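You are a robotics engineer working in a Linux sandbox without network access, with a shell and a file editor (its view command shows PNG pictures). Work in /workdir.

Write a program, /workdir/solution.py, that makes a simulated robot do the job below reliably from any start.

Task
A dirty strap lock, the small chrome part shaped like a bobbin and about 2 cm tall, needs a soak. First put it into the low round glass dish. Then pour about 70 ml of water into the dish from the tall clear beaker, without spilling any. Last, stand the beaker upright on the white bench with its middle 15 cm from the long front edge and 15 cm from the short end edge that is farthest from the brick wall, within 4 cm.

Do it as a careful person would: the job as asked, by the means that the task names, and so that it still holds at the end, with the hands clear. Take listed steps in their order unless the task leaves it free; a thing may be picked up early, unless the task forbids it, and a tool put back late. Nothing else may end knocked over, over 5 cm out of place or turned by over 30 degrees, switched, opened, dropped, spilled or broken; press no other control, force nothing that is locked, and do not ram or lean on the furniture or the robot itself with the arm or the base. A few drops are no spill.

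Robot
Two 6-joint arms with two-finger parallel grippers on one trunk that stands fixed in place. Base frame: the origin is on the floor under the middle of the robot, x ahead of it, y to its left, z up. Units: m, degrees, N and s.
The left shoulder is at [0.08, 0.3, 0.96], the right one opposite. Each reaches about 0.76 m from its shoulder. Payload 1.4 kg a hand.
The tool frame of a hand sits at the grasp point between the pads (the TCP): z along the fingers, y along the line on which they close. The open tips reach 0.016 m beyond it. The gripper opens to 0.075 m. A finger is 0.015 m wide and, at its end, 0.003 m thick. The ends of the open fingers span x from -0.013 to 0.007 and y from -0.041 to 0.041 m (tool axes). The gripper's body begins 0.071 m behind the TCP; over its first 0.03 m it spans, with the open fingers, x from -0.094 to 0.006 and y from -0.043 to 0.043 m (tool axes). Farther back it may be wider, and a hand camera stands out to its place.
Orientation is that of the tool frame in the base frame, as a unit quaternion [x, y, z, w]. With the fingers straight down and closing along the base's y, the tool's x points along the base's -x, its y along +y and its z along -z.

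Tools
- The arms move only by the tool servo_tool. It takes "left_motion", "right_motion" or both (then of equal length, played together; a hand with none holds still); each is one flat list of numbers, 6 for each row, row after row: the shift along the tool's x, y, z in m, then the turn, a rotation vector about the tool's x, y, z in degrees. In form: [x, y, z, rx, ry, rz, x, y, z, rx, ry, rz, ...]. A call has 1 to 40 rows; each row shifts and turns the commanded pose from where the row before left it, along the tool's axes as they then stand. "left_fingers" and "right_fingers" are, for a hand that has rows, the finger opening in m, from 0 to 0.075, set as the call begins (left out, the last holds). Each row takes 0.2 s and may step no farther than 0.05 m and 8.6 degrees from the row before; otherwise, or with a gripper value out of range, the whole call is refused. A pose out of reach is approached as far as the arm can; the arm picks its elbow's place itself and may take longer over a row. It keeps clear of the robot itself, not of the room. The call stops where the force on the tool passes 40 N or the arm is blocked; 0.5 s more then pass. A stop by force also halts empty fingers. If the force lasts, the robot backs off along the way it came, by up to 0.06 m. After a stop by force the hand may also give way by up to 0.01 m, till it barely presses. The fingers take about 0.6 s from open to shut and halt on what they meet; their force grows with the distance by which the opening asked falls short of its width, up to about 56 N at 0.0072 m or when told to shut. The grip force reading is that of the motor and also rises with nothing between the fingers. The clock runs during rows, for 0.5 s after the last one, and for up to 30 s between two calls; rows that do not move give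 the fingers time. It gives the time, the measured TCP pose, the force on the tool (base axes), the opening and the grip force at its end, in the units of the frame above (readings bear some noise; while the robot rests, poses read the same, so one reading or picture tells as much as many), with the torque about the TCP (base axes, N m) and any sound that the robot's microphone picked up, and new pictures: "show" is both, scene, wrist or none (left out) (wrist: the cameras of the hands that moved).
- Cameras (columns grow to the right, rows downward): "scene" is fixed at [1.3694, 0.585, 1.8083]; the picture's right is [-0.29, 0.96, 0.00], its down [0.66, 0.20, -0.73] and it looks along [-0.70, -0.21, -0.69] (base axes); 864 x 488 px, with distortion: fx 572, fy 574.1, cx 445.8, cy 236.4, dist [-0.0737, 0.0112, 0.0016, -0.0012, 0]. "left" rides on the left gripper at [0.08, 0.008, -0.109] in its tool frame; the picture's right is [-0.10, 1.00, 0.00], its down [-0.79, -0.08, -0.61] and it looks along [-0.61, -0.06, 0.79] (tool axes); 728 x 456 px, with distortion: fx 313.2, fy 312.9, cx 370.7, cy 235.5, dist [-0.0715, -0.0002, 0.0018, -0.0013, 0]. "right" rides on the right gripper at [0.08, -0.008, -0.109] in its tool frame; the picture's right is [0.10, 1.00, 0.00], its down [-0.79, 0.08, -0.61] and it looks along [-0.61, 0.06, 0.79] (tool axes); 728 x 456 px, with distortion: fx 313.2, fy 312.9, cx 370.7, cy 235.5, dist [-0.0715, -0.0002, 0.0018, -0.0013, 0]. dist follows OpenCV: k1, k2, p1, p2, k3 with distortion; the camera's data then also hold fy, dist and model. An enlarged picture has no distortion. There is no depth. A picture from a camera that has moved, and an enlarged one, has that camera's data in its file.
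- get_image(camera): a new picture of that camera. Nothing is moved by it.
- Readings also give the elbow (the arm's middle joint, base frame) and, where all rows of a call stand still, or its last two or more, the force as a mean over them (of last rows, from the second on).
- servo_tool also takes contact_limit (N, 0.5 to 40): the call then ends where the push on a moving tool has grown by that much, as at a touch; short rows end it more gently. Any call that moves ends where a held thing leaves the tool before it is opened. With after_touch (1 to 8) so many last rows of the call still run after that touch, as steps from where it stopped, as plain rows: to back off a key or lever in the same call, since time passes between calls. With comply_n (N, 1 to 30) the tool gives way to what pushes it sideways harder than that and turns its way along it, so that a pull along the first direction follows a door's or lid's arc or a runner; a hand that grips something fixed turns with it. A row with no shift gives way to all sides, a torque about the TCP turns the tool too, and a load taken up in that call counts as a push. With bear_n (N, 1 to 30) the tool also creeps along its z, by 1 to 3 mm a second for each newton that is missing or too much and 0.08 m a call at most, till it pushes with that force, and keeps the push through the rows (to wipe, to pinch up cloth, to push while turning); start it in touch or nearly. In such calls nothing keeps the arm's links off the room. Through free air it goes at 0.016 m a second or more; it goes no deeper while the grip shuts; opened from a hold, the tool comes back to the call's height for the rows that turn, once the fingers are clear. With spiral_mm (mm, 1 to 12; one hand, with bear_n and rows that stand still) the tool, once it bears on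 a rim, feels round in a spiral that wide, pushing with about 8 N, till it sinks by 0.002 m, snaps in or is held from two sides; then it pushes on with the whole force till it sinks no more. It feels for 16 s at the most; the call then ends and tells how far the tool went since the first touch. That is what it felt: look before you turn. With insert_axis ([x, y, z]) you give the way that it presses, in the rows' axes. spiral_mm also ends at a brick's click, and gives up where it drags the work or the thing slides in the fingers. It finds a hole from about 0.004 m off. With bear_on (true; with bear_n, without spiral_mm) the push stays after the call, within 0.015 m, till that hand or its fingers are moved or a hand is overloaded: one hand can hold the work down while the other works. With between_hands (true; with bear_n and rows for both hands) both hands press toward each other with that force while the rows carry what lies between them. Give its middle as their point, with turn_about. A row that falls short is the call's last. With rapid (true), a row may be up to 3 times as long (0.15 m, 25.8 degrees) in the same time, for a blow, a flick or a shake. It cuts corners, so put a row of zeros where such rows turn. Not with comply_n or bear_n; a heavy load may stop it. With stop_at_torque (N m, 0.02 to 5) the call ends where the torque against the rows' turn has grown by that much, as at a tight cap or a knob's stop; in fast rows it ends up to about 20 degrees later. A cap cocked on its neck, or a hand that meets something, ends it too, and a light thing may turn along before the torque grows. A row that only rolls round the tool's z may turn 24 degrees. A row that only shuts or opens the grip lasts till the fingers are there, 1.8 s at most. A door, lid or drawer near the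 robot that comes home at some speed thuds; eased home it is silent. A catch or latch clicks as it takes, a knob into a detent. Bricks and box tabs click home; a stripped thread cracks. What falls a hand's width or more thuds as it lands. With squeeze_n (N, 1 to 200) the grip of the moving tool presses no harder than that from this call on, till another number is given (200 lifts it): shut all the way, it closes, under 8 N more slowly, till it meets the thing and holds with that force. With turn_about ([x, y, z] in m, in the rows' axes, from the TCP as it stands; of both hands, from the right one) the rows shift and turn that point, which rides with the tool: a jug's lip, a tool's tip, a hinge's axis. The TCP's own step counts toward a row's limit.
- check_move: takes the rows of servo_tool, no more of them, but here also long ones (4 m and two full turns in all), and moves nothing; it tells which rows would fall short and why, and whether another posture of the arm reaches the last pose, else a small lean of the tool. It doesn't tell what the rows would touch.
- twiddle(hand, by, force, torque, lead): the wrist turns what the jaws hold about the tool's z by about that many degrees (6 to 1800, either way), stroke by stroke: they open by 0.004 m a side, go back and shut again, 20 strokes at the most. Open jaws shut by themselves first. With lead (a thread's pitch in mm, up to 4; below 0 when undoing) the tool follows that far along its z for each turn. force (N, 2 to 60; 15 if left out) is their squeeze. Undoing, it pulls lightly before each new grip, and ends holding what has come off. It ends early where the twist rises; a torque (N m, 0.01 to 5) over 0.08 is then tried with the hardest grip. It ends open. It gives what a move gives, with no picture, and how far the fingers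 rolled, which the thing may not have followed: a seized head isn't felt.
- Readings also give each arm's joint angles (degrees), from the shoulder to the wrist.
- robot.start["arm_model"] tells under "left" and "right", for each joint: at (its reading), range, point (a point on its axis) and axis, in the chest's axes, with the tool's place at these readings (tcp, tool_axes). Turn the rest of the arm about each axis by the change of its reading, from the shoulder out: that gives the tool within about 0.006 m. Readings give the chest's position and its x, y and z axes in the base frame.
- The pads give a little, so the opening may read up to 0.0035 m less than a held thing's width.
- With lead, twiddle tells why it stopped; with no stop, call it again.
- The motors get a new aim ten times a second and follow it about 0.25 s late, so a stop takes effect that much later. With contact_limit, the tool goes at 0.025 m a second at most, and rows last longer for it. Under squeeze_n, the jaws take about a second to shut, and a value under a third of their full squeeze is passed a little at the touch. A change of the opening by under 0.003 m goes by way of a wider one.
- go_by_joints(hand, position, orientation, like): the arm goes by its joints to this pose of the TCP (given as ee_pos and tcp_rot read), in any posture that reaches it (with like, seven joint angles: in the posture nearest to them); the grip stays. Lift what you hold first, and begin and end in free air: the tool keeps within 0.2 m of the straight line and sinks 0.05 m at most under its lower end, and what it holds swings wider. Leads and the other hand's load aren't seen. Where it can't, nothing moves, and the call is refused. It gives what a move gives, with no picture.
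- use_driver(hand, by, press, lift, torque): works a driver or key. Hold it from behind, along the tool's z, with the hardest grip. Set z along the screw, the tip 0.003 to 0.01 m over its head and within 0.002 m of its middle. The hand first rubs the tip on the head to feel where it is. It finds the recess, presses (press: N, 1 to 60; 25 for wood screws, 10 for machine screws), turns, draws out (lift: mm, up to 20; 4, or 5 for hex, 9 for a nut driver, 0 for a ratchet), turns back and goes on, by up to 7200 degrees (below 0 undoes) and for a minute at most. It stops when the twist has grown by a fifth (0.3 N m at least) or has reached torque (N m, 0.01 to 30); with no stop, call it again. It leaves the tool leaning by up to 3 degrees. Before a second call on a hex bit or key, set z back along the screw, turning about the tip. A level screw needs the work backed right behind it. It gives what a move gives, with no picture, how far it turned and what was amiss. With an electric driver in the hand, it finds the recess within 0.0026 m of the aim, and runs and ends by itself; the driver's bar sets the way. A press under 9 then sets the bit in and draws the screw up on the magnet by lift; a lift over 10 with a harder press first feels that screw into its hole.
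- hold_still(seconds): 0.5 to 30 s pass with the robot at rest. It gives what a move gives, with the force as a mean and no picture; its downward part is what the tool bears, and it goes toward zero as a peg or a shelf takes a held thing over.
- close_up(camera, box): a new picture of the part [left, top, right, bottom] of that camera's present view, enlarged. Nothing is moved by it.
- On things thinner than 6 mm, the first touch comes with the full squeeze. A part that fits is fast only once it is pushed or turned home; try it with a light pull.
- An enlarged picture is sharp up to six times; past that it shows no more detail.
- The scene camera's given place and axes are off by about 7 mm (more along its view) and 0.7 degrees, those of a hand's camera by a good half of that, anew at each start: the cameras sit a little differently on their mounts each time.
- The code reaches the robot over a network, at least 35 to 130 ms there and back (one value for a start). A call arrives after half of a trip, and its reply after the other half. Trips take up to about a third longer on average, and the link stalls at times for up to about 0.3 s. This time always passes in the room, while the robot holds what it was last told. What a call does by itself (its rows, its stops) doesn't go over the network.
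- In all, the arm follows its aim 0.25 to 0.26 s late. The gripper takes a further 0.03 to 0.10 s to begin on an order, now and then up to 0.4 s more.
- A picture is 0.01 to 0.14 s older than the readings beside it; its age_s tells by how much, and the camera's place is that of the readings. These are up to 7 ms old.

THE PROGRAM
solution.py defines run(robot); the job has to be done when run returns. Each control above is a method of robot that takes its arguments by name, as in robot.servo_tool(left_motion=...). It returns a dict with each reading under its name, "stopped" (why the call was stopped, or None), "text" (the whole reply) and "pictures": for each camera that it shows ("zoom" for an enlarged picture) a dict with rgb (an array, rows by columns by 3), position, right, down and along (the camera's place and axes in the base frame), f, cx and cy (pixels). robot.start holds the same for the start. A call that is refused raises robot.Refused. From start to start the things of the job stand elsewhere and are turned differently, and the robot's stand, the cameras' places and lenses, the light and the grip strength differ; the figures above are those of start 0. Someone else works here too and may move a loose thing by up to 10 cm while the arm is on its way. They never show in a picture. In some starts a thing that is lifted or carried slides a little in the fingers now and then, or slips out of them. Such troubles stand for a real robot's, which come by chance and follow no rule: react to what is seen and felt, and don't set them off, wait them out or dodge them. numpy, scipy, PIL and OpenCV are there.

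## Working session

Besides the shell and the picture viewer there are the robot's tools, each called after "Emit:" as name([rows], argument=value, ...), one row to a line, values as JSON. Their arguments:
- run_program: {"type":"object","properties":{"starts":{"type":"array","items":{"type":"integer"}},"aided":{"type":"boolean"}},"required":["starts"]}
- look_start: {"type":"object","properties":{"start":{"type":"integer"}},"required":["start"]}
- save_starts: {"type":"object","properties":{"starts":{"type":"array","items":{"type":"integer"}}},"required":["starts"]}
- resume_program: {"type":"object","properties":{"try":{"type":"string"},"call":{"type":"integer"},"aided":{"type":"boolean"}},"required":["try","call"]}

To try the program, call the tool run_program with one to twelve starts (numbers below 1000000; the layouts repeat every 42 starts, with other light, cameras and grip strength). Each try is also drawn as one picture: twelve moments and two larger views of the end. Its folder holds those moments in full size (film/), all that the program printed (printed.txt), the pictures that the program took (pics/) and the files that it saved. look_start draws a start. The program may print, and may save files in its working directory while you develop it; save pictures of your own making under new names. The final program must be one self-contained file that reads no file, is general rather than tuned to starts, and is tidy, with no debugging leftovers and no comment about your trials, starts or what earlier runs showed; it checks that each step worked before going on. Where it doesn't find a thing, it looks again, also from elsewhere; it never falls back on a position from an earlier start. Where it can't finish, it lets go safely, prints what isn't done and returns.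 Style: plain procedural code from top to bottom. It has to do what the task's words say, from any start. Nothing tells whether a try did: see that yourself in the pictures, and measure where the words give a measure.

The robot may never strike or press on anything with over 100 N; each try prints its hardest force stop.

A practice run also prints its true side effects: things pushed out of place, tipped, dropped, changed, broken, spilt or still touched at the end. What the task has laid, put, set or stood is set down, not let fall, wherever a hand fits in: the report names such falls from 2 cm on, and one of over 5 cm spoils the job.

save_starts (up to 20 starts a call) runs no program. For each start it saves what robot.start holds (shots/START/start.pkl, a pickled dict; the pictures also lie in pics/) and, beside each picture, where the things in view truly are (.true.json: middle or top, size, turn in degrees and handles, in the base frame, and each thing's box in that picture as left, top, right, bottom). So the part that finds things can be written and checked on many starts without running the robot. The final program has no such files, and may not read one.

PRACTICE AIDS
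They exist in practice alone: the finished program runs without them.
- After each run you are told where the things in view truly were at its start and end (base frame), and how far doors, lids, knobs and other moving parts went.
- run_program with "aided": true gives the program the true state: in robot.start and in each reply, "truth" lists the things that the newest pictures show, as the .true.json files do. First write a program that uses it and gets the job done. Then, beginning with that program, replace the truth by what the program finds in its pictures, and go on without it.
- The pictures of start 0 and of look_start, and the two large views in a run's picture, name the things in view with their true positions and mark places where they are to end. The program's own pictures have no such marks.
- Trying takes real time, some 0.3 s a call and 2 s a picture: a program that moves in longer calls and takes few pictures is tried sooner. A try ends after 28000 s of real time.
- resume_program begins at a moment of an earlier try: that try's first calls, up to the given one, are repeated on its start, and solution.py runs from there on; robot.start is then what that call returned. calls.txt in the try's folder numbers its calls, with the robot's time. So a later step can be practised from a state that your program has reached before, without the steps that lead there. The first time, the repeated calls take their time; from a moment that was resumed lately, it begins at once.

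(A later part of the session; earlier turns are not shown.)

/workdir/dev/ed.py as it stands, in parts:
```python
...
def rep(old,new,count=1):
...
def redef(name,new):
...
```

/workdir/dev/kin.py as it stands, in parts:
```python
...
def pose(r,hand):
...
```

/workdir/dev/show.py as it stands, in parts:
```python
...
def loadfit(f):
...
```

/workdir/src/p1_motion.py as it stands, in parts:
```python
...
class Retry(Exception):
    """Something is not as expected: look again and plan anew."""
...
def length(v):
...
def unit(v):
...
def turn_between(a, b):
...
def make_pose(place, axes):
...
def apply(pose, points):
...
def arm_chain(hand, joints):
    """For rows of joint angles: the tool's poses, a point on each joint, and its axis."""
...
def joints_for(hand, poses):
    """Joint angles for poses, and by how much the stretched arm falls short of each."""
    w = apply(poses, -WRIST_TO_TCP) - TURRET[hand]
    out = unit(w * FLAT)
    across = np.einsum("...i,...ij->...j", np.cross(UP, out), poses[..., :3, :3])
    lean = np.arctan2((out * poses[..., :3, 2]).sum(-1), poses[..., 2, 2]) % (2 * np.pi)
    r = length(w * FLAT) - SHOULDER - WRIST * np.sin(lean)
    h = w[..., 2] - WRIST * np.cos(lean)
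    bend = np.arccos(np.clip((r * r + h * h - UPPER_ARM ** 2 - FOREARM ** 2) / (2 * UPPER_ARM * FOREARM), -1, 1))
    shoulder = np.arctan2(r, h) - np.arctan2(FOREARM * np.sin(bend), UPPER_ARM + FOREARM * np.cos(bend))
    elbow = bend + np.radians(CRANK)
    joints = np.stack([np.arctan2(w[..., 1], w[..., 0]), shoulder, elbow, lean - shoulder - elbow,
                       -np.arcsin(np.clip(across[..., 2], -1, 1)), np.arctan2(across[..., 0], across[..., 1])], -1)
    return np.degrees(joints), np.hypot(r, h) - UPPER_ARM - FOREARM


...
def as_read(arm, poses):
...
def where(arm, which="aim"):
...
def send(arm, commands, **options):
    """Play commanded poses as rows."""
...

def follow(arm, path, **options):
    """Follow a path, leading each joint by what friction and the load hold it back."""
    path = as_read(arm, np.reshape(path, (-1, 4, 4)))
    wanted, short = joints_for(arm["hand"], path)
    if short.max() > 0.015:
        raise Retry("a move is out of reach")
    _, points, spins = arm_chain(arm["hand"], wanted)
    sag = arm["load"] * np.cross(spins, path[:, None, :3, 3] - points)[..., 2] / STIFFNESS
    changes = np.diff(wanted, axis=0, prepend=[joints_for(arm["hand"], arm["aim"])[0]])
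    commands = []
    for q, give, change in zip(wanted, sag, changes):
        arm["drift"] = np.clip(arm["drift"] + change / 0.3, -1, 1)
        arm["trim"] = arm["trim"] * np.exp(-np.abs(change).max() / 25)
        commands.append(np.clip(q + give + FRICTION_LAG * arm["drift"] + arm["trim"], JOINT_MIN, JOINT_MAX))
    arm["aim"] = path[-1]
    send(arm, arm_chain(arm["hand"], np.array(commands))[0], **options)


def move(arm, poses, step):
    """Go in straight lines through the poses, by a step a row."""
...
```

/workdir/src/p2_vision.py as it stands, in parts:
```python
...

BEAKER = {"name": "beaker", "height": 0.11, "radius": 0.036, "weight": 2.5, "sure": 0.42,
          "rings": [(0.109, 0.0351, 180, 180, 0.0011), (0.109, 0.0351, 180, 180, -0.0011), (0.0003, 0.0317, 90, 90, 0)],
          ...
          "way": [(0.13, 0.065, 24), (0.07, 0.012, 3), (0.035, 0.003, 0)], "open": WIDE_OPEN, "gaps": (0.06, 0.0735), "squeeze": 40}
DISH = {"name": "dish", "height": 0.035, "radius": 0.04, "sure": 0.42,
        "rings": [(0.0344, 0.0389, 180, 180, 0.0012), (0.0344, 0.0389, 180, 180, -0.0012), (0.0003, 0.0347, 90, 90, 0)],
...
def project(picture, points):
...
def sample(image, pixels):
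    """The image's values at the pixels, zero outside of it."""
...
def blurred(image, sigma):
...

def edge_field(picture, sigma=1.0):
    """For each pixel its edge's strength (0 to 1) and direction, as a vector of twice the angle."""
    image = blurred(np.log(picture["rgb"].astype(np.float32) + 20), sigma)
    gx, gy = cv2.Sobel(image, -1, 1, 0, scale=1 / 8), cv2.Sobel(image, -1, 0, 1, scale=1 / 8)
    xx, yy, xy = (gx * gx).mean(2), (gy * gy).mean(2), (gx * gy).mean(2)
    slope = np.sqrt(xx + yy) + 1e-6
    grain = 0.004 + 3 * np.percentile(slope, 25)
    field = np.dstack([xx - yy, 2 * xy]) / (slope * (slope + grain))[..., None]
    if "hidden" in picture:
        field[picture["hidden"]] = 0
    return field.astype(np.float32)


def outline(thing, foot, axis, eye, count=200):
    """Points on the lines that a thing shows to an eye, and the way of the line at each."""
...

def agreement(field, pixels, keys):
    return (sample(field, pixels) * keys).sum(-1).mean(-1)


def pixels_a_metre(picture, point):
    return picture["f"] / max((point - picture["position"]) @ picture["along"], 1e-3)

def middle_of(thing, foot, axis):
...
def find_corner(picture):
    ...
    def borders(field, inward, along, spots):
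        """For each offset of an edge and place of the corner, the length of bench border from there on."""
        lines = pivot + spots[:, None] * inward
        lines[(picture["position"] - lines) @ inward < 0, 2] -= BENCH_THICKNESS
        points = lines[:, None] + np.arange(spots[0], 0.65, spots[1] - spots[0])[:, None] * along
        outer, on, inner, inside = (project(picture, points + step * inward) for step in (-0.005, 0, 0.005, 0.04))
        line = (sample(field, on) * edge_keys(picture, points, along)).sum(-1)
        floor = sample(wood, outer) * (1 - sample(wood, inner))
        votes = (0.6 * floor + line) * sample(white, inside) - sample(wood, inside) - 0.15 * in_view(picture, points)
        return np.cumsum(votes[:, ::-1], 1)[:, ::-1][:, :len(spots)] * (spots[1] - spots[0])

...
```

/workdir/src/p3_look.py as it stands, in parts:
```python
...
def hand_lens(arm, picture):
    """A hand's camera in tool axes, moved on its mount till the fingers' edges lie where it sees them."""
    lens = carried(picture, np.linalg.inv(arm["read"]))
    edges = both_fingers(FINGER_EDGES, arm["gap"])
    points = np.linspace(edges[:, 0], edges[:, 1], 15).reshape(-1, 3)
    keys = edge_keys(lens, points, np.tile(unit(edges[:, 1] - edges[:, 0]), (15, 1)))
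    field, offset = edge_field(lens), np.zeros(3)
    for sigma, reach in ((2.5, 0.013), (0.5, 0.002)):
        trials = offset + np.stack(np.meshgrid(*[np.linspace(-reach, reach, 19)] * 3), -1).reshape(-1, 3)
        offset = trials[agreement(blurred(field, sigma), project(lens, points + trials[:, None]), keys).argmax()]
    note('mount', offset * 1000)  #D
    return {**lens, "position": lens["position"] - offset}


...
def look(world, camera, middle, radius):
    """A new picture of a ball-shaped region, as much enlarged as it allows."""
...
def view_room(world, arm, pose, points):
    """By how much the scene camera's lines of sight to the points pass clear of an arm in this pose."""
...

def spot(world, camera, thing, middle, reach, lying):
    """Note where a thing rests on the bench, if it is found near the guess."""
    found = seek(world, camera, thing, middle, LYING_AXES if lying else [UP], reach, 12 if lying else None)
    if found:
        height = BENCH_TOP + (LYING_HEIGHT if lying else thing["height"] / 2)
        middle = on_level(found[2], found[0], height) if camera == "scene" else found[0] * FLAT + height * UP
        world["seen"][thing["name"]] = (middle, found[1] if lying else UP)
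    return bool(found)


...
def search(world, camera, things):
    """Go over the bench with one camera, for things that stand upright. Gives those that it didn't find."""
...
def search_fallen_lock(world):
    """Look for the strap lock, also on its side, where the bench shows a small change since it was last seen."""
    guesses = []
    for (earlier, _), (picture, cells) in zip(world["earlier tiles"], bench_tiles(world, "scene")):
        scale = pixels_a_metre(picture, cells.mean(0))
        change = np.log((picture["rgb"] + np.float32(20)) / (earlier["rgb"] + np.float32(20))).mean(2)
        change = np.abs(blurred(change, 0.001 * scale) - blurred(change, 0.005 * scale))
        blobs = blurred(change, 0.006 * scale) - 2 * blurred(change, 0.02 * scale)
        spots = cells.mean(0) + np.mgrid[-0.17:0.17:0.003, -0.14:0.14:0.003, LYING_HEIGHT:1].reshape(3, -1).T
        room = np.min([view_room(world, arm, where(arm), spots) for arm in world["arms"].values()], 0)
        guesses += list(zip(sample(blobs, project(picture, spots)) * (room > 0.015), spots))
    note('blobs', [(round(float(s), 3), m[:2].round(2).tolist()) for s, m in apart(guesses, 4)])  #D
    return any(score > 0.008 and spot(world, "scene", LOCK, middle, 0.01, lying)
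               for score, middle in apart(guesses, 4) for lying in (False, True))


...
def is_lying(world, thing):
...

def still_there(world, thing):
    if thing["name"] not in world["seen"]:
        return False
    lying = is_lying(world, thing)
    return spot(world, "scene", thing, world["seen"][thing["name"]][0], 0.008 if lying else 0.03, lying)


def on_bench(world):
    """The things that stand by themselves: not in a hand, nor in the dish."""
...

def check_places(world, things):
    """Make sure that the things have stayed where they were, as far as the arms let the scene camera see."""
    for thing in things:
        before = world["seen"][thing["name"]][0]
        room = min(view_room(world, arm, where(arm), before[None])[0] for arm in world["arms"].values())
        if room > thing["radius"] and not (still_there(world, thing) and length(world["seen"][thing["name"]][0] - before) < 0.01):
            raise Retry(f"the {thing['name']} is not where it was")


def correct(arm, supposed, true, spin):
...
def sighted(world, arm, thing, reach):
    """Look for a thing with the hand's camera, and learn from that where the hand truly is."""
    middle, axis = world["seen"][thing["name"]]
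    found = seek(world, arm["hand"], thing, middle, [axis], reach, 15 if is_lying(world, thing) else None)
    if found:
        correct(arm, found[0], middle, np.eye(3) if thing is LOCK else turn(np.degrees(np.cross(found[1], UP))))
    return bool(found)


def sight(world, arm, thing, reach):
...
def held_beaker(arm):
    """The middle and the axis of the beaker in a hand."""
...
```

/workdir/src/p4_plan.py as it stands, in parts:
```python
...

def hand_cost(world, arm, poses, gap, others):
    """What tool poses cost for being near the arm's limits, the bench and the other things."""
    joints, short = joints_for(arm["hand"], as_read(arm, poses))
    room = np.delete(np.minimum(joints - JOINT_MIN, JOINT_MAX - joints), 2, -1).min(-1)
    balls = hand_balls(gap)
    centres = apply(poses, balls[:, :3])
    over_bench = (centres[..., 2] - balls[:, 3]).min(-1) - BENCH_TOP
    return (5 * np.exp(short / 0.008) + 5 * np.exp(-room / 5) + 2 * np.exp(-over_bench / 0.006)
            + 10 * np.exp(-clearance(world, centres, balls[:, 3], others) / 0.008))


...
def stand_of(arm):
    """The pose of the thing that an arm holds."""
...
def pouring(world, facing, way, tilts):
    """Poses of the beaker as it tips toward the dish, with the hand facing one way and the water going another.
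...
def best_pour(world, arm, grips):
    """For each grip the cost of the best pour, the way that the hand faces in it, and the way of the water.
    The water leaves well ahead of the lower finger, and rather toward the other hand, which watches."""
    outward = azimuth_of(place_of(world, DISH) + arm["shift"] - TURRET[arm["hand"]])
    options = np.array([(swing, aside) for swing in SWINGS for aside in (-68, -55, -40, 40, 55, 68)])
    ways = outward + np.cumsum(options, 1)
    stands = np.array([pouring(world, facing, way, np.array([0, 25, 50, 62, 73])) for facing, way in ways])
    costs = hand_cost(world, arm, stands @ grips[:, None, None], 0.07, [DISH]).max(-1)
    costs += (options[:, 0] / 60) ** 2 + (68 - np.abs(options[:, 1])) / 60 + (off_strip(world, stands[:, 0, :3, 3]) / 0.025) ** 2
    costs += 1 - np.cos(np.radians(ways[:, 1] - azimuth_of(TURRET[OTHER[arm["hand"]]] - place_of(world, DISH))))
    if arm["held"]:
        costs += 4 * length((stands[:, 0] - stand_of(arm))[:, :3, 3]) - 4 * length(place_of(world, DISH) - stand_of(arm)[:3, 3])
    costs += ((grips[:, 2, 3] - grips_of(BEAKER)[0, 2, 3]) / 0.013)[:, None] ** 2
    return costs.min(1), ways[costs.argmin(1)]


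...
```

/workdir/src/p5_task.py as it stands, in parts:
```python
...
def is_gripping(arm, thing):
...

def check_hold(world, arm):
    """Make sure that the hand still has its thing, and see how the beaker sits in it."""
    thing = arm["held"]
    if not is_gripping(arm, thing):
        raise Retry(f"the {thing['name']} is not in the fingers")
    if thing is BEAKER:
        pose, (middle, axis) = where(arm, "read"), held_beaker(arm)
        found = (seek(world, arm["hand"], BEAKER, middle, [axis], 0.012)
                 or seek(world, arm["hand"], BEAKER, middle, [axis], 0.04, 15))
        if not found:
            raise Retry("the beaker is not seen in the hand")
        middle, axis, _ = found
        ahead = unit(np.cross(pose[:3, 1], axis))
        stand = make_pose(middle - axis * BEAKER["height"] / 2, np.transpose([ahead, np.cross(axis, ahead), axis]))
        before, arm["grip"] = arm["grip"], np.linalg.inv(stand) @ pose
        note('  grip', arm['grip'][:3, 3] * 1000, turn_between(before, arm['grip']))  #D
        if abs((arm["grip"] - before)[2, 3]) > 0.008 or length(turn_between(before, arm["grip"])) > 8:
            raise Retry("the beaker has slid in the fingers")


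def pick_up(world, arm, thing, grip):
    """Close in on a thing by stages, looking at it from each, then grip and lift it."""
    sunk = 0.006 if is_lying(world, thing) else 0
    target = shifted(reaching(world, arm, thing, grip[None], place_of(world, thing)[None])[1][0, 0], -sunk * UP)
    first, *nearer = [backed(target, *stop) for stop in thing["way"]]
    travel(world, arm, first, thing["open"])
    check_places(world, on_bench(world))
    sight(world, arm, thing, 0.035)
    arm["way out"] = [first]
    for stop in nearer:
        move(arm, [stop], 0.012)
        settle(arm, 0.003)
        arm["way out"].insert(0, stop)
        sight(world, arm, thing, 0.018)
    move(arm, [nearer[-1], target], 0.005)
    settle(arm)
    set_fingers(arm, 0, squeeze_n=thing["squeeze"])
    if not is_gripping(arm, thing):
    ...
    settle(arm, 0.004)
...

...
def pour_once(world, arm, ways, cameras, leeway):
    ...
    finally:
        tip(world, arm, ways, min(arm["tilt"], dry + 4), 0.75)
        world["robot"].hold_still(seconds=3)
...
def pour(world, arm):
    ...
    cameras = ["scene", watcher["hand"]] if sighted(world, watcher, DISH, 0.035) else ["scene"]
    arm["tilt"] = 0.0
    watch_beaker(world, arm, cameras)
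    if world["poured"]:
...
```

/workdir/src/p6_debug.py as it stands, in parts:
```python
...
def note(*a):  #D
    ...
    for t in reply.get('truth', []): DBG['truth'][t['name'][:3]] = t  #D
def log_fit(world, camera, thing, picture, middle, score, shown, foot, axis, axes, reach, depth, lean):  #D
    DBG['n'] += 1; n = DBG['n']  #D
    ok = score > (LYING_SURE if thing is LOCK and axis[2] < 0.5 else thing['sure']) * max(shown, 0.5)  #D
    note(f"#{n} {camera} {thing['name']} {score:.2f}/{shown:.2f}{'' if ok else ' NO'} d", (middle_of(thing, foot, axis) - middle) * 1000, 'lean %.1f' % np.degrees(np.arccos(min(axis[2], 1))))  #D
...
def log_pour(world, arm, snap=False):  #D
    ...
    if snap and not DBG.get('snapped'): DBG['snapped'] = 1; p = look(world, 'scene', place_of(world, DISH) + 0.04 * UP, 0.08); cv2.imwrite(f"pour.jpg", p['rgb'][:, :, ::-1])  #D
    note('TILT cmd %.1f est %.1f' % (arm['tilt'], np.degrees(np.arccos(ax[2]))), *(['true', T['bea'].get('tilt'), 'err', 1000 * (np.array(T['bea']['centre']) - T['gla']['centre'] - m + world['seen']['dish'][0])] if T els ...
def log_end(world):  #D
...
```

View /workdir/dev/m.jpg

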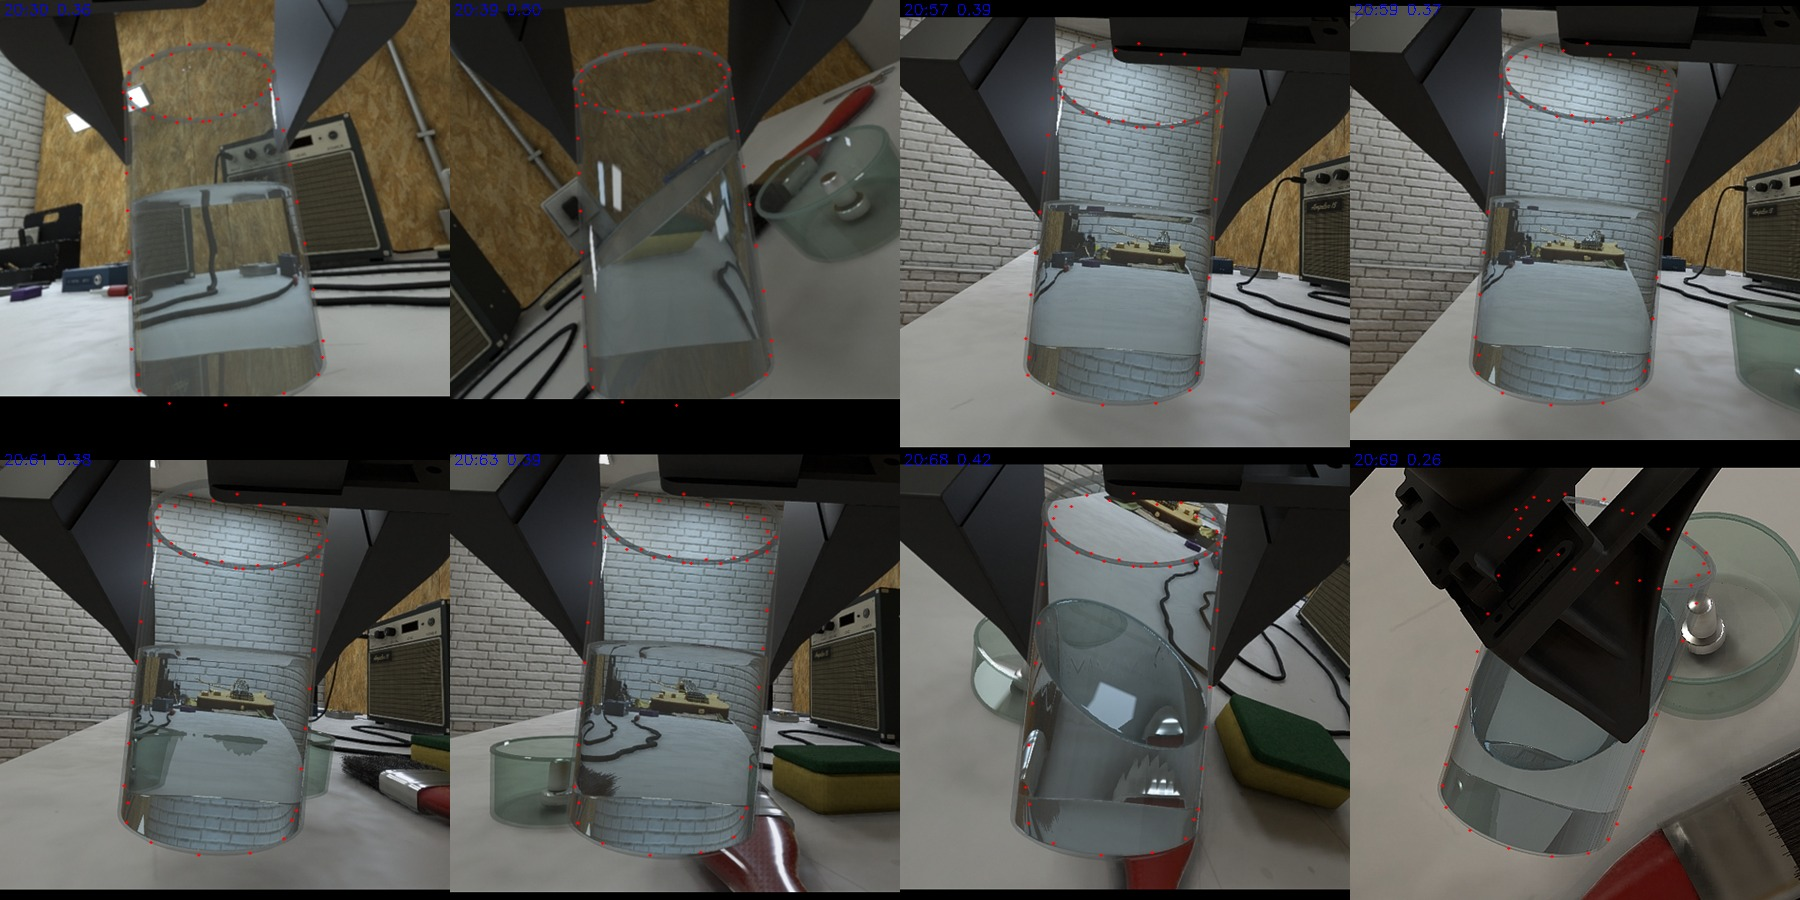

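```bash
cd /workdir; cp -r src dev/src_020; cd dev; python - <<'E'
from ed import *
redef('edge_field','''
def edge_field(picture, sigma=1.0):
    """For each pixel its edge's strength (0 to 1) and direction, as a vector of twice the angle, and whether it shows."""
    image = blurred(np.log(picture["rgb"].astype(np.float32) + 20), sigma)
    gx, gy = cv2.Sobel(image, -1, 1, 0, scale=1 / 8), cv2.Sobel(image, -1, 0, 1, scale=1 / 8)
    xx, yy, xy = (gx * gx).mean(2), (gy * gy).mean(2), (gx * gy).mean(2)
    slope = np.sqrt(xx + yy) + 1e-6
    full = slope * (slope + 0.004 + 3 * np.percentile(slope, 25))
    field = np.dstack([xx - yy, 2 * xy, full]) / full[..., None]
    if "hidden" in picture:
        field[picture["hidden"]] = 0
    return field.astype(np.float32)
''')
redef('agreement','''
def agreement(field, pixels, keys):
    """How well the edges at those of the pixels that show match the keys."""
    found = sample(field, pixels)
    return (found[..., :2] * keys).sum(-1).mean(-1) / np.maximum(KK + (1 - KK) * found[..., 2].mean(-1), FL)
''')
rep("line = (sample(field, on) * edge_keys","line = (sample(field, on)[..., :2] * edge_keys")
E
cat > t12.py <<'E'
# held-beaker refits: consistency in the camera frame
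import lib
from show import *
import re
from multiprocessing import Pool
def seqs():
    out=[]
    for r in sorted(glob.glob('/workdir/runs/02[0]_*')+glob.glob('/workdir/runs/019_*')):
        L=open(r+'/log.txt').read().split('\n'); cur=[]; last=None
        for l in L:
            m=re.search(r'#(\d+) (\w+) beaker',l)
            if m: last=int(m[1])
            if ' grip ' in l: cur.append(last)
            if 'choose beaker' in l and re.search(r'\[-\d\.  0\. \d\d\.\]',l) and cur: out.append((r,cur)); cur=[]
        if cur: out.append((r,cur))
    return out
def one(a):
    (r,ns),kk,fl=a; lib.KK=kk; lib.FL=fl; res=[]; prev=None
    for n in ns[:14]:
        d=loadfit(f'{r}/fits/{n:03d}.pkl'); p=d['picture']; C=make_pose(p['position'],np.transpose([p['right'],p['down'],p['along']])); Ci=np.linalg.inv(C)
        if prev is None: prev=(apply(Ci,d['middle']),Ci[:3,:3]@d['axes'][0]); first=prev
        s,foot,axis=fit(p,BEAKER,apply(C,prev[0]),[C[:3,:3]@prev[1]],0.012,0.0156,6)
        prev=(apply(Ci,middle_of(BEAKER,foot,axis)),Ci[:3,:3]@axis); res.append([s,*(prev[0]*1000),*np.degrees(np.cross(first[1],prev[1]))])
    res=np.array(res); dev=res-np.median(res,0)
    return len(res),res[:,0].min(),length(dev[:,1:4]).max(),length(dev[:,4:]).max()
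if __name__=='__main__':
    S=seqs(); V=eval(sys.argv[1])
    with Pool(2) as pool:
        R=[pool.map(one,[(s,*v) for s in S],1) for v in V]
    for i,s in enumerate(S): print(s[0][-8:],R[0][i][0],*['| %.2f %4.1fmm %3.1fd'%r[i][1:] for r in R])
E
time python t12.py "[(1,0.5),(0.3,0.5),(0,0.5),(0,0.6)]"
```

```text
_start16 11 | 0.43  1.5mm 0.7d | 0.50  1.3mm 0.5d | 0.53  1.4mm 0.5d | 0.53  1.4mm 0.5d
_start30 10 | 0.36  1.2mm 1.1d | 0.49  1.1mm 0.8d | 0.57  1.1mm 0.6d | 0.57  1.1mm 0.6d
9_start7 10 | 0.35  1.0mm 1.0d | 0.42  0.9mm 1.1d | 0.45  0.9mm 0.7d | 0.45  0.9mm 0.7d
_start13 11 | 0.31  1.1mm 0.5d | 0.38  1.2mm 0.6d | 0.42  1.3mm 0.6d | 0.42  1.3mm 0.6d
_start15 11 | 0.34  1.1mm 1.1d | 0.45  1.1mm 1.1d | 0.51  1.0mm 1.1d | 0.51  1.0mm 1.1d
_start15 2 | 0.33  0.4mm 0.4d | 0.42  0.2mm 0.3d | 0.50  0.4mm 0.4d | 0.50  0.4mm 0.4d
_start20 7 | 0.35  2.9mm 3.3d | 0.42  2.0mm 3.5d | 0.46  2.5mm 3.7d | 0.46  2.5mm 3.7d
_start20 10 | 0.30  9.3mm 3.4d | 0.33  6.0mm 2.2d | 0.52  2.3mm 4.4d | 0.39  6.6mm 2.2d
_start22 3 | 0.36  2.1mm 1.5d | 0.47  0.5mm 0.5d | 0.53  0.4mm 0.2d | 0.53  0.4mm 0.2d
_start22 10 | 0.33  0.9mm 1.0d | 0.39  1.1mm 1.1d | 0.43  1.0mm 1.2d | 0.43  1.0mm 1.2d
0_start3 10 | 0.34  1.0mm 0.7d | 0.45  0.8mm 0.9d | 0.53  0.9mm 1.1d | 0.53  0.9mm 1.1d
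0_start3 4 | 0.33  0.4mm 0.2d | 0.41  0.5mm 0.4d | 0.46  0.5mm 0.4d | 0.46  0.5mm 0.4d
0_start5 2 | 0.34  0.5mm 0.2d | 0.46  0.4mm 0.3d | 0.54  0.5mm 0.4d | 0.54  0.5mm 0.4d
0_start5 14 | 0.25 10.6mm 3.4d | 0.37  1.6mm 3.9d | 0.47  2.4mm 3.5d | 0.43  1.6mm 3.9d
real	1m21.330s
user	2m16.715s
sys	0m3.360s
```

```bash
cd /workdir/dev; python - <<'E'
from ed import *
rep("np.maximum(KK + (1 - KK) * found[..., 2].mean(-1), FL)","np.maximum(found[..., 2].mean(-1), 0.5)")
E
cat > t13.py <<'E'
# refit all saved fits and compare
from show import *
import collections
from multiprocessing import Pool
def one(f):
    d=loadfit(f); p=d['picture']; th=d['thing']
    s,foot,axis=fit(p,th,d['middle'],d['axes'],d['reach'],d['depth'],d['lean'] or (1 if d['camera']=='scene' else 6))
    m0,m1=middle_of(th,d['foot'],d['axis']),middle_of(th,foot,axis); v=unit(m0-p['position']); e=m1-m0
    sh=sample(np.float32(~p['hidden']),project(p,outline(th,foot,axis,p['position'])[0])).mean()
    return dict(f=f,name=d['name'],cam=d['camera'],dist=length(m0-p['position']),reach=d['reach'],old=d['score']/(max(d['shown'],.5) if '/01' in f or '/020' in f else 1),new=s,sh0=d['shown'],sh=sh,across=length(e-(e@v)*v)*1000,along=e@v*1000,lying=axis[2]<0.3,foot=foot,axis=axis)
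if __name__=='__main__':
    fs=sorted(sum([glob.glob(f'/workdir/runs/{a}/fits/*.pkl') for a in sys.argv[1:]],[]))
    with Pool(2) as pool: R=pool.map(one,fs,4)
    pickle.dump(R,open('t13.pkl','wb'))
    print(len(R))
    for r in R:
        if (r['across']>2.5 or (r['cam']!='scene' and abs(r['along'])>6)) and max(r['old'],r['new'])>0.33: print(r['f'][14:-4].replace('/fits/',':'),r['name'][:4],r['cam'][0],'%.2f/%.2f -> %.2f/%.2f across %.1f along %.1f reach %.3f'%(r['old'],r['sh0'],r['new'],r['sh'],r['across'],r['along'],r['reach']))
E
time python t13.py '020_*' | head -60
```

```text
750
020_start13:042 beak l 0.61/0.44 -> 0.63/0.43 across 1.3 along -15.4 reach 0.022
020_start20:066 beak s 0.38/0.60 -> 0.40/0.58 across 4.1 along 5.0 reach 0.022
020_start20:083 beak r 0.47/0.85 -> 0.63/0.61 across 0.9 along -12.3 reach 0.012
020_start20:089 beak r 0.35/0.70 -> 0.49/0.62 across 2.9 along -5.2 reach 0.012
020_start20:099 beak r 0.29/0.82 -> 0.34/0.56 across 57.6 along 71.0 reach 0.040
020_start20:105 beak r 0.28/0.82 -> 0.35/0.56 across 57.5 along 71.8 reach 0.040
020_start20:108 beak r 0.28/0.82 -> 0.34/0.57 across 57.5 along 72.9 reach 0.040
020_start20:114 beak r 0.28/0.81 -> 0.34/0.50 across 12.5 along -17.8 reach 0.040
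020_start20:117 beak r 0.28/0.81 -> 0.33/0.54 across 15.8 along -9.1 reach 0.040
020_start22:007 beak l 0.56/0.71 -> 0.67/0.66 across 2.8 along -26.8 reach 0.035
020_start22:030 beak l 0.39/0.89 -> 0.42/0.86 across 2.8 along -5.3 reach 0.018
020_start22:079 beak l 0.63/0.75 -> 0.67/0.68 across 2.6 along -3.7 reach 0.012
020_start5:068 beak r 0.44/0.77 -> 0.55/0.58 across 2.8 along -12.0 reach 0.012
020_start5:071 beak r 0.41/0.80 -> 0.52/0.60 across 4.0 along -12.3 reach 0.012
020_start5:072 beak r 0.35/0.97 -> 0.56/0.57 across 7.6 along -31.8 reach 0.040
020_start5:088 beak l 0.56/0.48 -> 0.57/0.48 across 0.6 along -8.2 reach 0.022
real	2m25.196s
user	4m20.459s
sys	0m6.182s
```

```bash
cd /workdir/dev; python - <<'E'
import pickle,collections,numpy as np
np.set_printoptions(precision=2,suppress=True,linewidth=200)
R=pickle.load(open('t13.pkl','rb')); G=collections.defaultdict(list)
for r in R: G[(r['name'],'scene' if r['cam']=='scene' else 'hand',r['reach'],bool(r['lying']))].append(r['new'])
for k in sorted(G): a=np.sort(G[k]); print(k,len(a),a[:12],'med %.2f'%np.median(a))
E
python show.py 4 400 020_start22:7,30 020_start13:42 020_start20:66; grep -v '!!' ../runs/020_start8/log.txt | sed -n 25,60p
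```

```text
('beaker', 'hand', 0.012, False) 95 [0.3  0.31 0.31 0.31 0.31 0.31 0.31 0.31 0.32 0.41 0.42 0.43] med 0.55
('beaker', 'hand', 0.018, False) 45 [0.38 0.39 0.39 0.4  0.4  0.41 0.41 0.41 0.41 0.41 0.41 0.41] med 0.44
('beaker', 'hand', 0.022, False) 24 [0.45 0.47 0.48 0.55 0.57 0.57 0.6  0.6  0.61 0.61 0.61 0.62] med 0.62
('beaker', 'hand', 0.035, False) 58 [0.37 0.42 0.46 0.48 0.48 0.5  0.5  0.55 0.58 0.59 0.6  0.6 ] med 0.63
('beaker', 'hand', 0.04, False) 13 [0.32 0.32 0.32 0.33 0.33 0.34 0.34 0.34 0.35 0.43 0.43 0.44] med 0.34
('beaker', 'hand', 0.07, False) 6 [0.6  0.63 0.64 0.65 0.68 0.73] med 0.64
('beaker', 'scene', 0.015, False) 8 [0.71 0.75 0.78 0.78 0.78 0.78 0.8  0.83] med 0.78
('beaker', 'scene', 0.022, False) 24 [0.22 0.22 0.27 0.29 0.31 0.39 0.4  0.45 0.48 0.55 0.55 0.66] med 0.68
('beaker', 'scene', 0.03, False) 94 [0.5  0.69 0.7  0.71 0.71 0.71 0.71 0.71 0.71 0.71 0.71 0.72] med 0.78
('beaker', 'scene', 0.035, False) 21 [0.15 0.23 0.63 0.7  0.72 0.74 0.74 0.77 0.77 0.77 0.78 0.78] med 0.78
('dish', 'hand', 0.006, False) 2 [0.71 0.72] med 0.71
('dish', 'hand', 0.01, False) 24 [0.66 0.67 0.68 0.68 0.7  0.7  0.71 0.71 0.72 0.72 0.72 0.72] med 0.72
('dish', 'hand', 0.025, False) 7 [0.66 0.69 0.71 0.73 0.76 0.76 0.76] med 0.73
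('dish', 'hand', 0.035, False) 8 [0.68 0.71 0.72 0.72 0.74 0.76 0.76 0.78] med 0.73
('dish', 'hand', 0.07, False) 10 [0.67 0.69 0.73 0.73 0.74 0.75 0.75 0.76 0.78 0.78] med 0.74
('dish', 'scene', 0.006, False) 8 [0.08 0.09 0.49 0.64 0.66 0.71 0.74 0.75] med 0.65
('dish', 'scene', 0.01, False) 30 [0.02 0.05 0.07 0.08 0.1  0.42 0.42 0.46 0.47 0.63 0.65 0.65] med 0.74
('dish', 'scene', 0.015, False) 8 [0.76 0.78 0.8  0.81 0.81 0.81 0.81 0.81] med 0.81
('dish', 'scene', 0.03, False) 165 [0.55 0.69 0.69 0.69 0.7  0.7  0.7  0.7  0.7  0.71 0.71 0.72] med 0.77
('strap lock', 'hand', 0.018, False) 17 [0.29 0.55 0.58 0.61 0.62 0.62 0.63 0.64 0.67 0.67 0.68 0.69] med 0.67
('strap lock', 'hand', 0.035, False) 9 [0.6  0.61 0.65 0.65 0.66 0.68 0.75 0.78 0.78] med 0.66
('strap lock', 'scene', 0.01, False) 3 [0.02 0.2  0.2 ] med 0.20
('strap lock', 'scene', 0.01, True) 3 [0.03 0.26 0.44] med 0.26
('strap lock', 'scene', 0.015, False) 13 [0.24 0.27 0.29 0.29 0.35 0.54 0.55 0.57 0.61 0.62 0.63 0.64] med 0.55
('strap lock', 'scene', 0.03, False) 55 [0.22 0.31 0.32 0.34 0.38 0.43 0.44 0.45 0.45 0.45 0.46 0.49] med 0.55
38.2 #8 right beaker 0.24/0.31 d [27.5 -3.3  2. ] lean 0.3
38.2    water right beaker 57.8mm 183ml 0.28 | 15.6mm 44ml 0.19 | 33.0mm 100ml 0.19 |
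38.2 route left [1.1 0. ] 1.1 [[29, 38, 116], [29, 38, 115], [29, 39, 113], [29, 39, 112], [29, 40, 110]]
40.9 route right [0.4 0. ] 0.4 [[30, -19, 116], [30, -26, 111], [28, -33, 110], [27, -39, 110], [22, -49, 110]]
44.7 #9 scene beaker 0.78/1.00 d [ 1.1  1.6 -1.2] lean 0.4
44.7 #10 scene dish 0.81/1.00 d [-0. -0.  0.] lean 0.2
44.7 #11 scene strap lock 0.55/1.00 d [ 4.3  5.9 -5.5] lean 0.3
44.7 choose strap lock 7.9 left [-6.   0.  22.5] 42 [54.   3.6 94. ]
44.7 route left [0. 0.] 0.0 [[29, 40, 110], [34, 34, 109], [39, 29, 108], [43, 23, 108], [48, 17, 107]]
49.2 #12 scene beaker 0.76/1.00 d [ 1.2  1.7 -1.2] lean 0.4
49.2 #13 scene dish 0.81/1.00 d [-0.2 -0.2  0.2] lean 0.2
49.2 #14 scene strap lock 0.54/1.00 d [ 4.5  6.2 -5.7] lean 0.2
49.2 #15 left strap lock 0.78/1.00 d [ 1.5 -0.8 -4.9] lean 1.6
49.2   shift left [ 18.6 -12.8   4.5] twist [-0.2 -1.8  0.1]
54.6 #16 left strap lock 0.82/1.00 d [-4.5  6.1  0.2] lean 2.4
54.6   shift left [14.1 -6.7  4.7] twist [-0.2 -1.8  0.1]
58.8 #17 left strap lock 0.78/1.00 d [-2.5 -1.6 -1. ] lean 2.7
58.8   shift left [11.6 -8.3  3.7] twist [-0.2 -1.8  0.1]
68.1 choose strap lock 7.1 left [-6.   0.  22.5] 42 [54.   3.6 94. ]
68.1 route left [0. 0.] 0.0 [[59, 13, 98], [58, 11, 98], [56, 9, 98], [55, 6, 98], [53, 4, 98]]
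71.9 #18 scene dish 0.80/1.00 d [ 0.1  0.1 -0. ] lean 0.1
81.9 route left [0. 0.] 0.0 [[42, 10, 108], [39, 18, 108], [36, 25, 108], [33, 33, 109], [29, 40, 111]]
85.5 #19 scene strap lock 0.55/1.00 d [ 2.7  7.9 -5.7] lean 0.1
85.5 #20 scene beaker 0.78/1.00 d [ 0.9  1.3 -1. ] lean 0.4
85.5 #21 scene dish 0.81/1.00 d [-0.1 -0.1  0.1] lean 0.1
85.5 #22 scene strap lock 0.55/1.00 d [ 1.2  1.9 -2.1] lean 0.2
85.5 choose strap lock 3.5 right [-6.   0.  22.5] 48 None
85.5 route right [0. 0.] 0.0 [[22, -49, 110], [29, -37, 108], [33, -28, 107], [38, -15, 107], [43, -4, 107]]
91.7 #23 scene dish 0.80/1.00 d [ 0.  0. -0.] lean 0.2
91.7 #24 scene strap lock 0.45/1.00 NO d [ 4.8  6.4 -6.6] lean 0.2
91.7 RETRY the strap lock is not where it was
91.7 route right [0. 0.] 0.0 [[43, -4, 107], [39, -14, 107], [35, -25, 108], [31, -34, 109], [27, -44, 110]]
96.7 #25 scene beaker 0.78/1.00 d [ 0.9  1.2 -0.9] lean 0.4
96.7 #26 scene dish 0.81/1.00 d [-0.3 -0.3  0.3] lean 0.2
96.7 #27 scene strap lock 0.55/1.00 d [ 0.9  1.3 -1.3] lean 0.2
96.7 #28 scene beaker 0.78/1.00 d [ 0.8  1.1 -0.8] lean 0.4
```

View /workdir/dev/m.jpg

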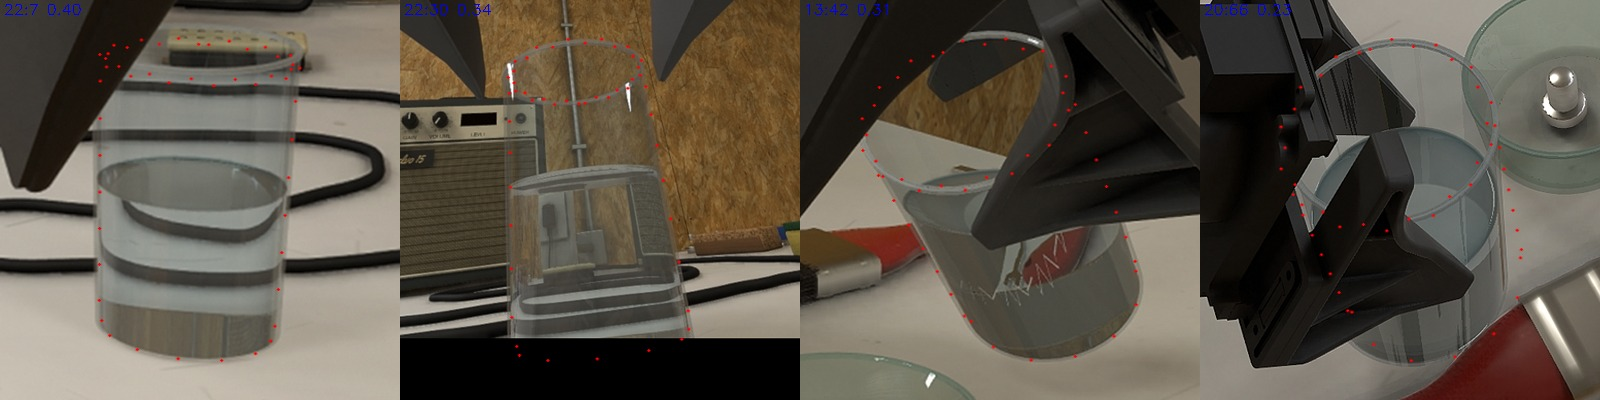

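```bash
cd /workdir/dev; python - <<'E'
from ed import *
rep('"weight": 2.5, "sure": 0.42','"weight": 2.5, "sure": 0.44')
rep('"radius": 0.04, "sure": 0.42','"radius": 0.04, "sure": 0.44')
redef('seek','''
def seek(world, camera, thing, middle, axes, reach, lean=None, lenient=False):
    """Look closely for a thing near a guess. Gives its middle, its axis and the picture, or None."""
    picture = look(world, camera, middle, reach + np.hypot(thing["radius"], thing["height"] / 2))
    depth = 0.03 if camera == "scene" else 1.3 * reach
    score, foot, axis = fit(picture, thing, middle, axes, reach, depth, lean or (1 if camera == "scene" else 6))
    least = (LYING_SURE if thing is LOCK and axis[2] < 0.5 else thing["sure"]) * (0.8 if lenient else 1)
    log_fit(world, camera, thing, picture, middle, score, least, foot, axis, axes, reach, depth, lean)  #D
    return (middle_of(thing, foot, axis), axis, picture) if score > least else None
''')
rep('''def log_fit(world, camera, thing, picture, middle, score, shown, foot, axis, axes, reach, depth, lean):  #D
''','''def log_fit(world, camera, thing, picture, middle, score, least, foot, axis, axes, reach, depth, lean):  #D
    shown = sample(np.float32(~picture["hidden"]), project(picture, outline(thing, foot, axis, picture["position"])[0])).mean()  #D
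''')
rep("ok = score > (LYING_SURE if thing is LOCK and axis[2] < 0.5 else thing['sure']) * max(shown, 0.5)","ok = score > least")
rep('def spot(world, camera, thing, middle, reach, lying):','def spot(world, camera, thing, middle, reach, lying, lenient=False):')
rep('reach, 12 if lying else None)','reach, 12 if lying else None, lenient)')
rep('def still_there(world, thing):','def still_there(world, thing, lenient=False):')
rep('0.008 if lying else 0.03, lying)','0.008 if lying else 0.03, lying, lenient)')
redef('check_places','''
def check_places(world, things):
    """Make sure that the things have stayed where they were, as far as the arms let the scene camera see."""
    for thing in things:
        before = world["seen"][thing["name"]][0]
        if min(view_room(world, arm, where(arm), before[None])[0] for arm in world["arms"].values()) > 0.025:
            if not still_there(world, thing, lenient=True) or length(world["seen"][thing["name"]][0] - before) > 0.01:
                raise Retry(f"the {thing['name']} is not where it was")
''')
rep('spot(world, "scene", LOCK, middle, 0.01, lying)','spot(world, "scene", LOCK, middle, 0.018, lying)')
rep('reach, 15 if is_lying(world, thing) else None)','reach, 15 if is_lying(world, thing) else None, reach < 0.04)')
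redef('check_hold','''
def grip_seen(world, arm, reach, lean):
    """The grip on the beaker as the hand's camera shows it, or None. Only a beaker between the pads counts."""
    pose, (middle, axis) = where(arm, "read"), held_beaker(arm)
    found = seek(world, arm["hand"], BEAKER, middle, [axis], reach, lean, lenient=True)
    if not found:
        return None
    middle, axis, _ = found
    ahead = unit(np.cross(pose[:3, 1], axis))
    stand = make_pose(middle - axis * BEAKER["height"] / 2, np.transpose([ahead, np.cross(axis, ahead), axis]))
    grip = np.linalg.inv(stand) @ pose
    return grip if abs(grip[0, 3]) < 0.025 and abs(grip[1, 3]) < 0.004 else None


def check_hold(world, arm):
    """Make sure that the hand still has its thing, and see how the beaker sits in it."""
    if not is_gripping(arm, arm["held"]):
        raise Retry(f"the {arm['held']['name']} is not in the fingers")
    before = arm["grip"]
    for reach, lean in ((0.012, 6), (0.03, 18)) if arm["held"] is BEAKER else ():
        grip = grip_seen(world, arm, reach, lean)
        if grip is not None:
            arm["grip"] = grip
            note('  grip', arm['grip'][:3, 3] * 1000, turn_between(before, arm['grip']))  #D
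            break
    if abs((arm["grip"] - before)[2, 3]) > 0.008 or length(turn_between(before, arm["grip"])) > 8:
        raise Retry("the beaker has slid in the fingers")
''')
rep('''    check_places(world, on_bench(world))
    sight(world, arm, thing, 0.035)
''','''    sight(world, arm, thing, 0.035)
    check_places(world, on_bench(world))
''')
rep('''    move(arm, [nearer[-1], target], 0.005)
''','''    check_places(world, [thing])
    move(arm, [nearer[-1], target], 0.005)
''')
redef('tip','''
def tilt_of(arm):
    return np.degrees(np.arccos(min(stand_of(arm)[2, 2], 1)))


def tip(world, arm, ways, tilt, step):
    """Tip the beaker on, or back, to a tilt, by a step a row."""
    tilts = np.linspace(tilt_of(arm), tilt, int(abs(tilt - tilt_of(arm)) / step) + 2)
    move(arm, pouring(world, *ways, tilts) @ arm["grip"], 0.008)
''')
rep('min(arm["tilt"], dry + 4)','min(tilt_of(arm), dry + 4)')
rep('    arm["tilt"] = 0.0\n','')
rep("(arm['tilt'], np","(tilt_of(arm), np")
E
grep -n "122.6\|123.7\|120.0\|119\.\|125.1" ../runs/020_start20/trace.txt; grep -n "^ *[0-9]* *12[0-5]\." ../runs/020_start20/calls.txt | cut -c1-400 | head; head -3 ../runs/020_start20/calls.txt | cut -c1-200
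```

```text
43:120.0 left [ 584.8 -134.1 1063.8] e=[-1.3  0.3 -0. ] r=[-0.2  0.4 -0.5] gap=0.0694 g=33.1 q=[-45.  57.  27.  31.  -9.  54.]
44:122.6 left [ 586.8 -137.2 1046. ] e=[ -3.5   4.7 -19. ] r=[1.6 0.9 0.1] gap=0.0694 g=32.8 q=[-45.  60.  25.  32. -10.  54.] stops so far: 1, the hardest at 40 N stopped in row 3 (left hand): the force on the tool passed its limit at 40 N (the readings are from after the stop); the commanded pose is now the measured one
45:123.7 left [ 586.2 -134.9 1034.4] e=[ -4.1   7.  -30.6] r=[2.8 1.9 0.4] gap=0.0694 g=32.7 q=[-45.  60.  27.  32. -10.  54.] stops so far: 2, the hardest at 40 N stopped in row 3 (left hand): the force on the tool passed its limit at 40 N (the readings are from after the stop); the commanded pose is now the measured one
46:125.1 left [ 587.5 -135.5 1040.6] e=[ 1.3 -0.6  6.2] r=[-0.7 -0.6  0. ] gap=0.0694 g=32.6 q=[-45.  60.  26.  32. -10.  54.] stops so far: 2, the hardest at 40 N
57:146.6 left [ 473.6   44.5 1119.1] e=[-0.4  2.   5.7] r=[-1.1 -1.1  0. ] gap=0.075 g=0.0 q=[-32.  12.  74.  40.  -1.   3.] stops so far: 2, the hardest at 40 N
93:93 120.0 s servo_tool
94:94 120.1 s close_up
95:95 120.4 s close_up
96:96 120.7 s close_up
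97:97 121.0 s close_up
98:98 122.6 s servo_tool
99:99 123.7 s servo_tool
100:100 125.1 s servo_tool
1 0.4 s get_image
2 1.5 s close_up
3 1.6 s close_up
```

```bash
cd /workdir/dev; python - <<'E'
from ed import *
rep("/ (2 * UPPER_ARM * FOREARM), -1, 1))","/ (2 * UPPER_ARM * FOREARM), -1, 0.99))")
redef('follow','''
def follow(arm, path, **options):
    """Follow a path, easing the elbow, and leading each joint by what friction and the load hold it back."""
    path = as_read(arm, np.reshape(path, (-1, 4, 4)))
    joints, short = joints_for(arm["hand"], np.concatenate([[arm["aim"]], path]))
    if short[1:].max() > 0.015:
        raise Retry("a move is out of reach")
    wanted = np.concatenate([np.linspace(a, b, int(abs(b[2] - a[2]) / (3 if arm["load"] else 8)) + 2)[1:]
                             for a, b in zip(joints[:-1], joints[1:])])
    poses, points, spins = arm_chain(arm["hand"], wanted)
    sag = arm["load"] * np.cross(spins, poses[:, None, :3, 3] - points)[..., 2] / STIFFNESS
    commands = []
    for q, give, change in zip(wanted, sag, np.diff(wanted, axis=0, prepend=joints[:1])):
        arm["drift"] = np.clip(arm["drift"] + change / 0.3, -1, 1)
        arm["trim"] = arm["trim"] * np.exp(-np.abs(change).max() / 25)
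        commands.append(np.clip(q + give + FRICTION_LAG * arm["drift"] + arm["trim"], JOINT_MIN, JOINT_MAX))
    arm["aim"] = path[-1]
    send(arm, arm_chain(arm["hand"], np.array(commands))[0], **options)
''')
rep('''def hand_cost(world, arm, poses, gap, others):
    """What tool poses cost for being near the arm's limits, the bench and the other things."""''','''def hand_cost(world, arm, poses, gap, others, spare_reach=0.0):
    """What tool poses cost for being near the arm's limits, the bench and the other things."""''')
rep("5 * np.exp(short / 0.008)","5 * np.exp((short + spare_reach) / 0.008)")
rep("0.07, [DISH]).max(-1)","0.07, [DISH], spare_reach=0.01).max(-1)")
E
time python t8.py "range(42)"
```

```text
0 s:l42(2.7) d35 | b:l21(8.7) P-12,-68(4.8) | b:l21(4.7)>59,-9 R4.9 b:r28(0.8) | 2s
1 s:r42(1.2) d48 | b:r21(5.4) P36,40(3.8) R2.6 | b:r21(0.1) | 2s
2 s:l48(4.0) d28 | b:l14(13.0) P-12,-68(9.0) | b:l14(3.7)>54,7 b:r28(0.1) | 2s
3 s:l48(0.8) d48 | b:l21(5.5) P-36,-40(3.6) | b:l21(0.7) R3.6 | 2s
4 s:l48(0.8) d48 | b:l28(2.8) P-24,-40(2.2) | b:l28(0.2) | 2s
5 s:r48(0.8) d48 | b:l28(6.0)>47,15 b:r28(2.7) P24,40(3.1) | b:r28(0.0) | 2s
6 s:l48(6.1) d42 | b:l21(5.7) P-24,-55(4.2) | b:l21(0.4) | 2s
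7 s:l36(6.6) d42 | b:r21(6.2) P12,68(5.6) | b:r21(0.1) | 2s
8 s:l48(7.5) d22 | b:l28(13.7)>56,15 b:r14(10.3) P12,68(9.0) | b:r14(0.2) | 2s
9 s:r48(1.2) d42 | b:r21(6.1) P24,55(4.9) | b:r21(0.1) | 2s
10 s:l42(1.2) d48 | b:l28(7.6) P-24,-55(4.1) | b:l28(3.4)>48,15 b:r28(0.2) | 2s
11 s:r48(0.8) d48 | b:l28(6.3)>48,12 b:r28(3.0) P36,40(3.4) | b:r28(0.0) | 2s
12 s:l48(1.3) d42 | b:l21(5.7) P-24,-55(4.3) | b:l21(0.1) | 2s
13 s:r48(0.9) d48 | b:r14(7.1) P24,55(5.7) R3.9 | b:r14(0.2) | 2s
14 s:r48(0.8) d48 | b:l28(8.2)>48,12 b:r28(4.8) P24,55(5.0) | b:r28(0.1) | 2s
15 s:l42(33.1) d48 | b:l21(5.4) P-36,-40(3.1) | b:l21(1.0) R2.8 | 2s
16 s:l48(1.3) d42 | b:l21(5.7) P-24,-55(4.0) | b:l21(0.4) | 2s
17 s:l42(2.4) d35 | b:l21(7.2) P-12,-68(5.0) | b:l21(1.0) | 2s
18 s:r48(1.0) d48 | b:l28(8.1)>51,10 b:r28(4.7) P24,55(5.1) | b:r28(0.0) | 2s
19 s:l48(1.4) d42 | b:l14(7.8) P-24,-55(5.2) | b:l14(0.8) | 2s
20 s:r48(0.8) d48 | b:l7(11.3)>57,2 b:r28(4.6) P-36,-40(4.2) | b:r28(0.0) | 2s
21 s:l48(0.8) d48 | b:l21(4.8) P-36,-40(3.1) | b:l21(0.4) | 2s
22 s:l36(7.3) d22 | b:l7(19.1)>63,2 b:r21(6.8) P24,68(5.7) R6.2 | b:r21(0.4) | 2s
23 s:l48(4.3) d22 | b:r14(7.7) P12,68(6.3) | b:r14(0.2) | 2s
24 s:l42(1.6) d48 R3.9 | b:l28(2.7) P-24,-40(2.3) | b:l28(0.0) | 2s
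25 s:l48(0.9) d48 | b:l21(5.6) P-24,-55(4.0) | b:l21(0.4) R3.6 | 2s
26 s:l36(7.0) d22 | b:l7(19.1) P-12,-68(14.5) | b:l7(4.2)>54,7 b:r28(0.1) | 2s
27 s:l48(0.8) d48 | b:r28(2.9) P24,40(3.1) | b:r28(0.0) | 2s
28 s:l48(1.8) d42 | b:l28(6.5)>54,7 b:r28(3.0) P36,40(3.3) | b:r28(0.0) | 2s
29 s:r36(1.9) d48 | b:l14(7.6) P-24,-55(5.3) | b:l14(0.4) | 2s
30 s:l48(1.1) d48 | b:r28(3.0) P36,40(3.2) | b:r28(0.0) | 2s
31 s:l42(1.6) d48 | b:l28(6.2)>48,12 b:r28(2.8) P36,40(3.2) R2.8 | b:r28(0.0) | 3s
32 s:l48(1.9) d35 | b:l21(6.5) P-12,-68(4.9) | b:l21(0.4) | 2s
33 s:r48(3.3) d28 | b:r7(12.0) P12,68(8.7) | b:r7(0.7) | 2s
34 s:l48(1.4) d42 | b:l14(9.3) P-36,-55(5.1) | b:l14(3.7)>54,10 b:r28(0.2) R2.8 | 2s
35 s:l36(328799.3)>58,-4 no way was found to move the strap lock within the arms' reach 0s
36 s:r36(2.2) d42 | b:l21(9.4)>54,7 b:r28(4.8) P24,55(5.2) | b:r28(0.0) | 2s
37 s:l42(1.8) d48 R3.7 | b:l21(4.5) P-24,-40(2.8) | b:l21(0.4) | 2s
38 s:l48(1.0) d48 | b:l21(5.3) P-36,-40(3.1) | b:l21(0.9) R3.0 | 2s
39 s:l48(1.1) d48 | b:l21(5.2) P-36,-40(3.6) | b:l21(0.4) | 2s
40 s:l48(0.9) d48 | b:l21(4.8) P-36,-40(3.2) | b:l21(0.4) | 2s
41 s:l48(1.9) d42 | b:l21(7.2) P-12,-68(5.0) | b:l21(1.0) | 2s
real	0m39.937s
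user	1m3.561s
sys	0m14.508s
```

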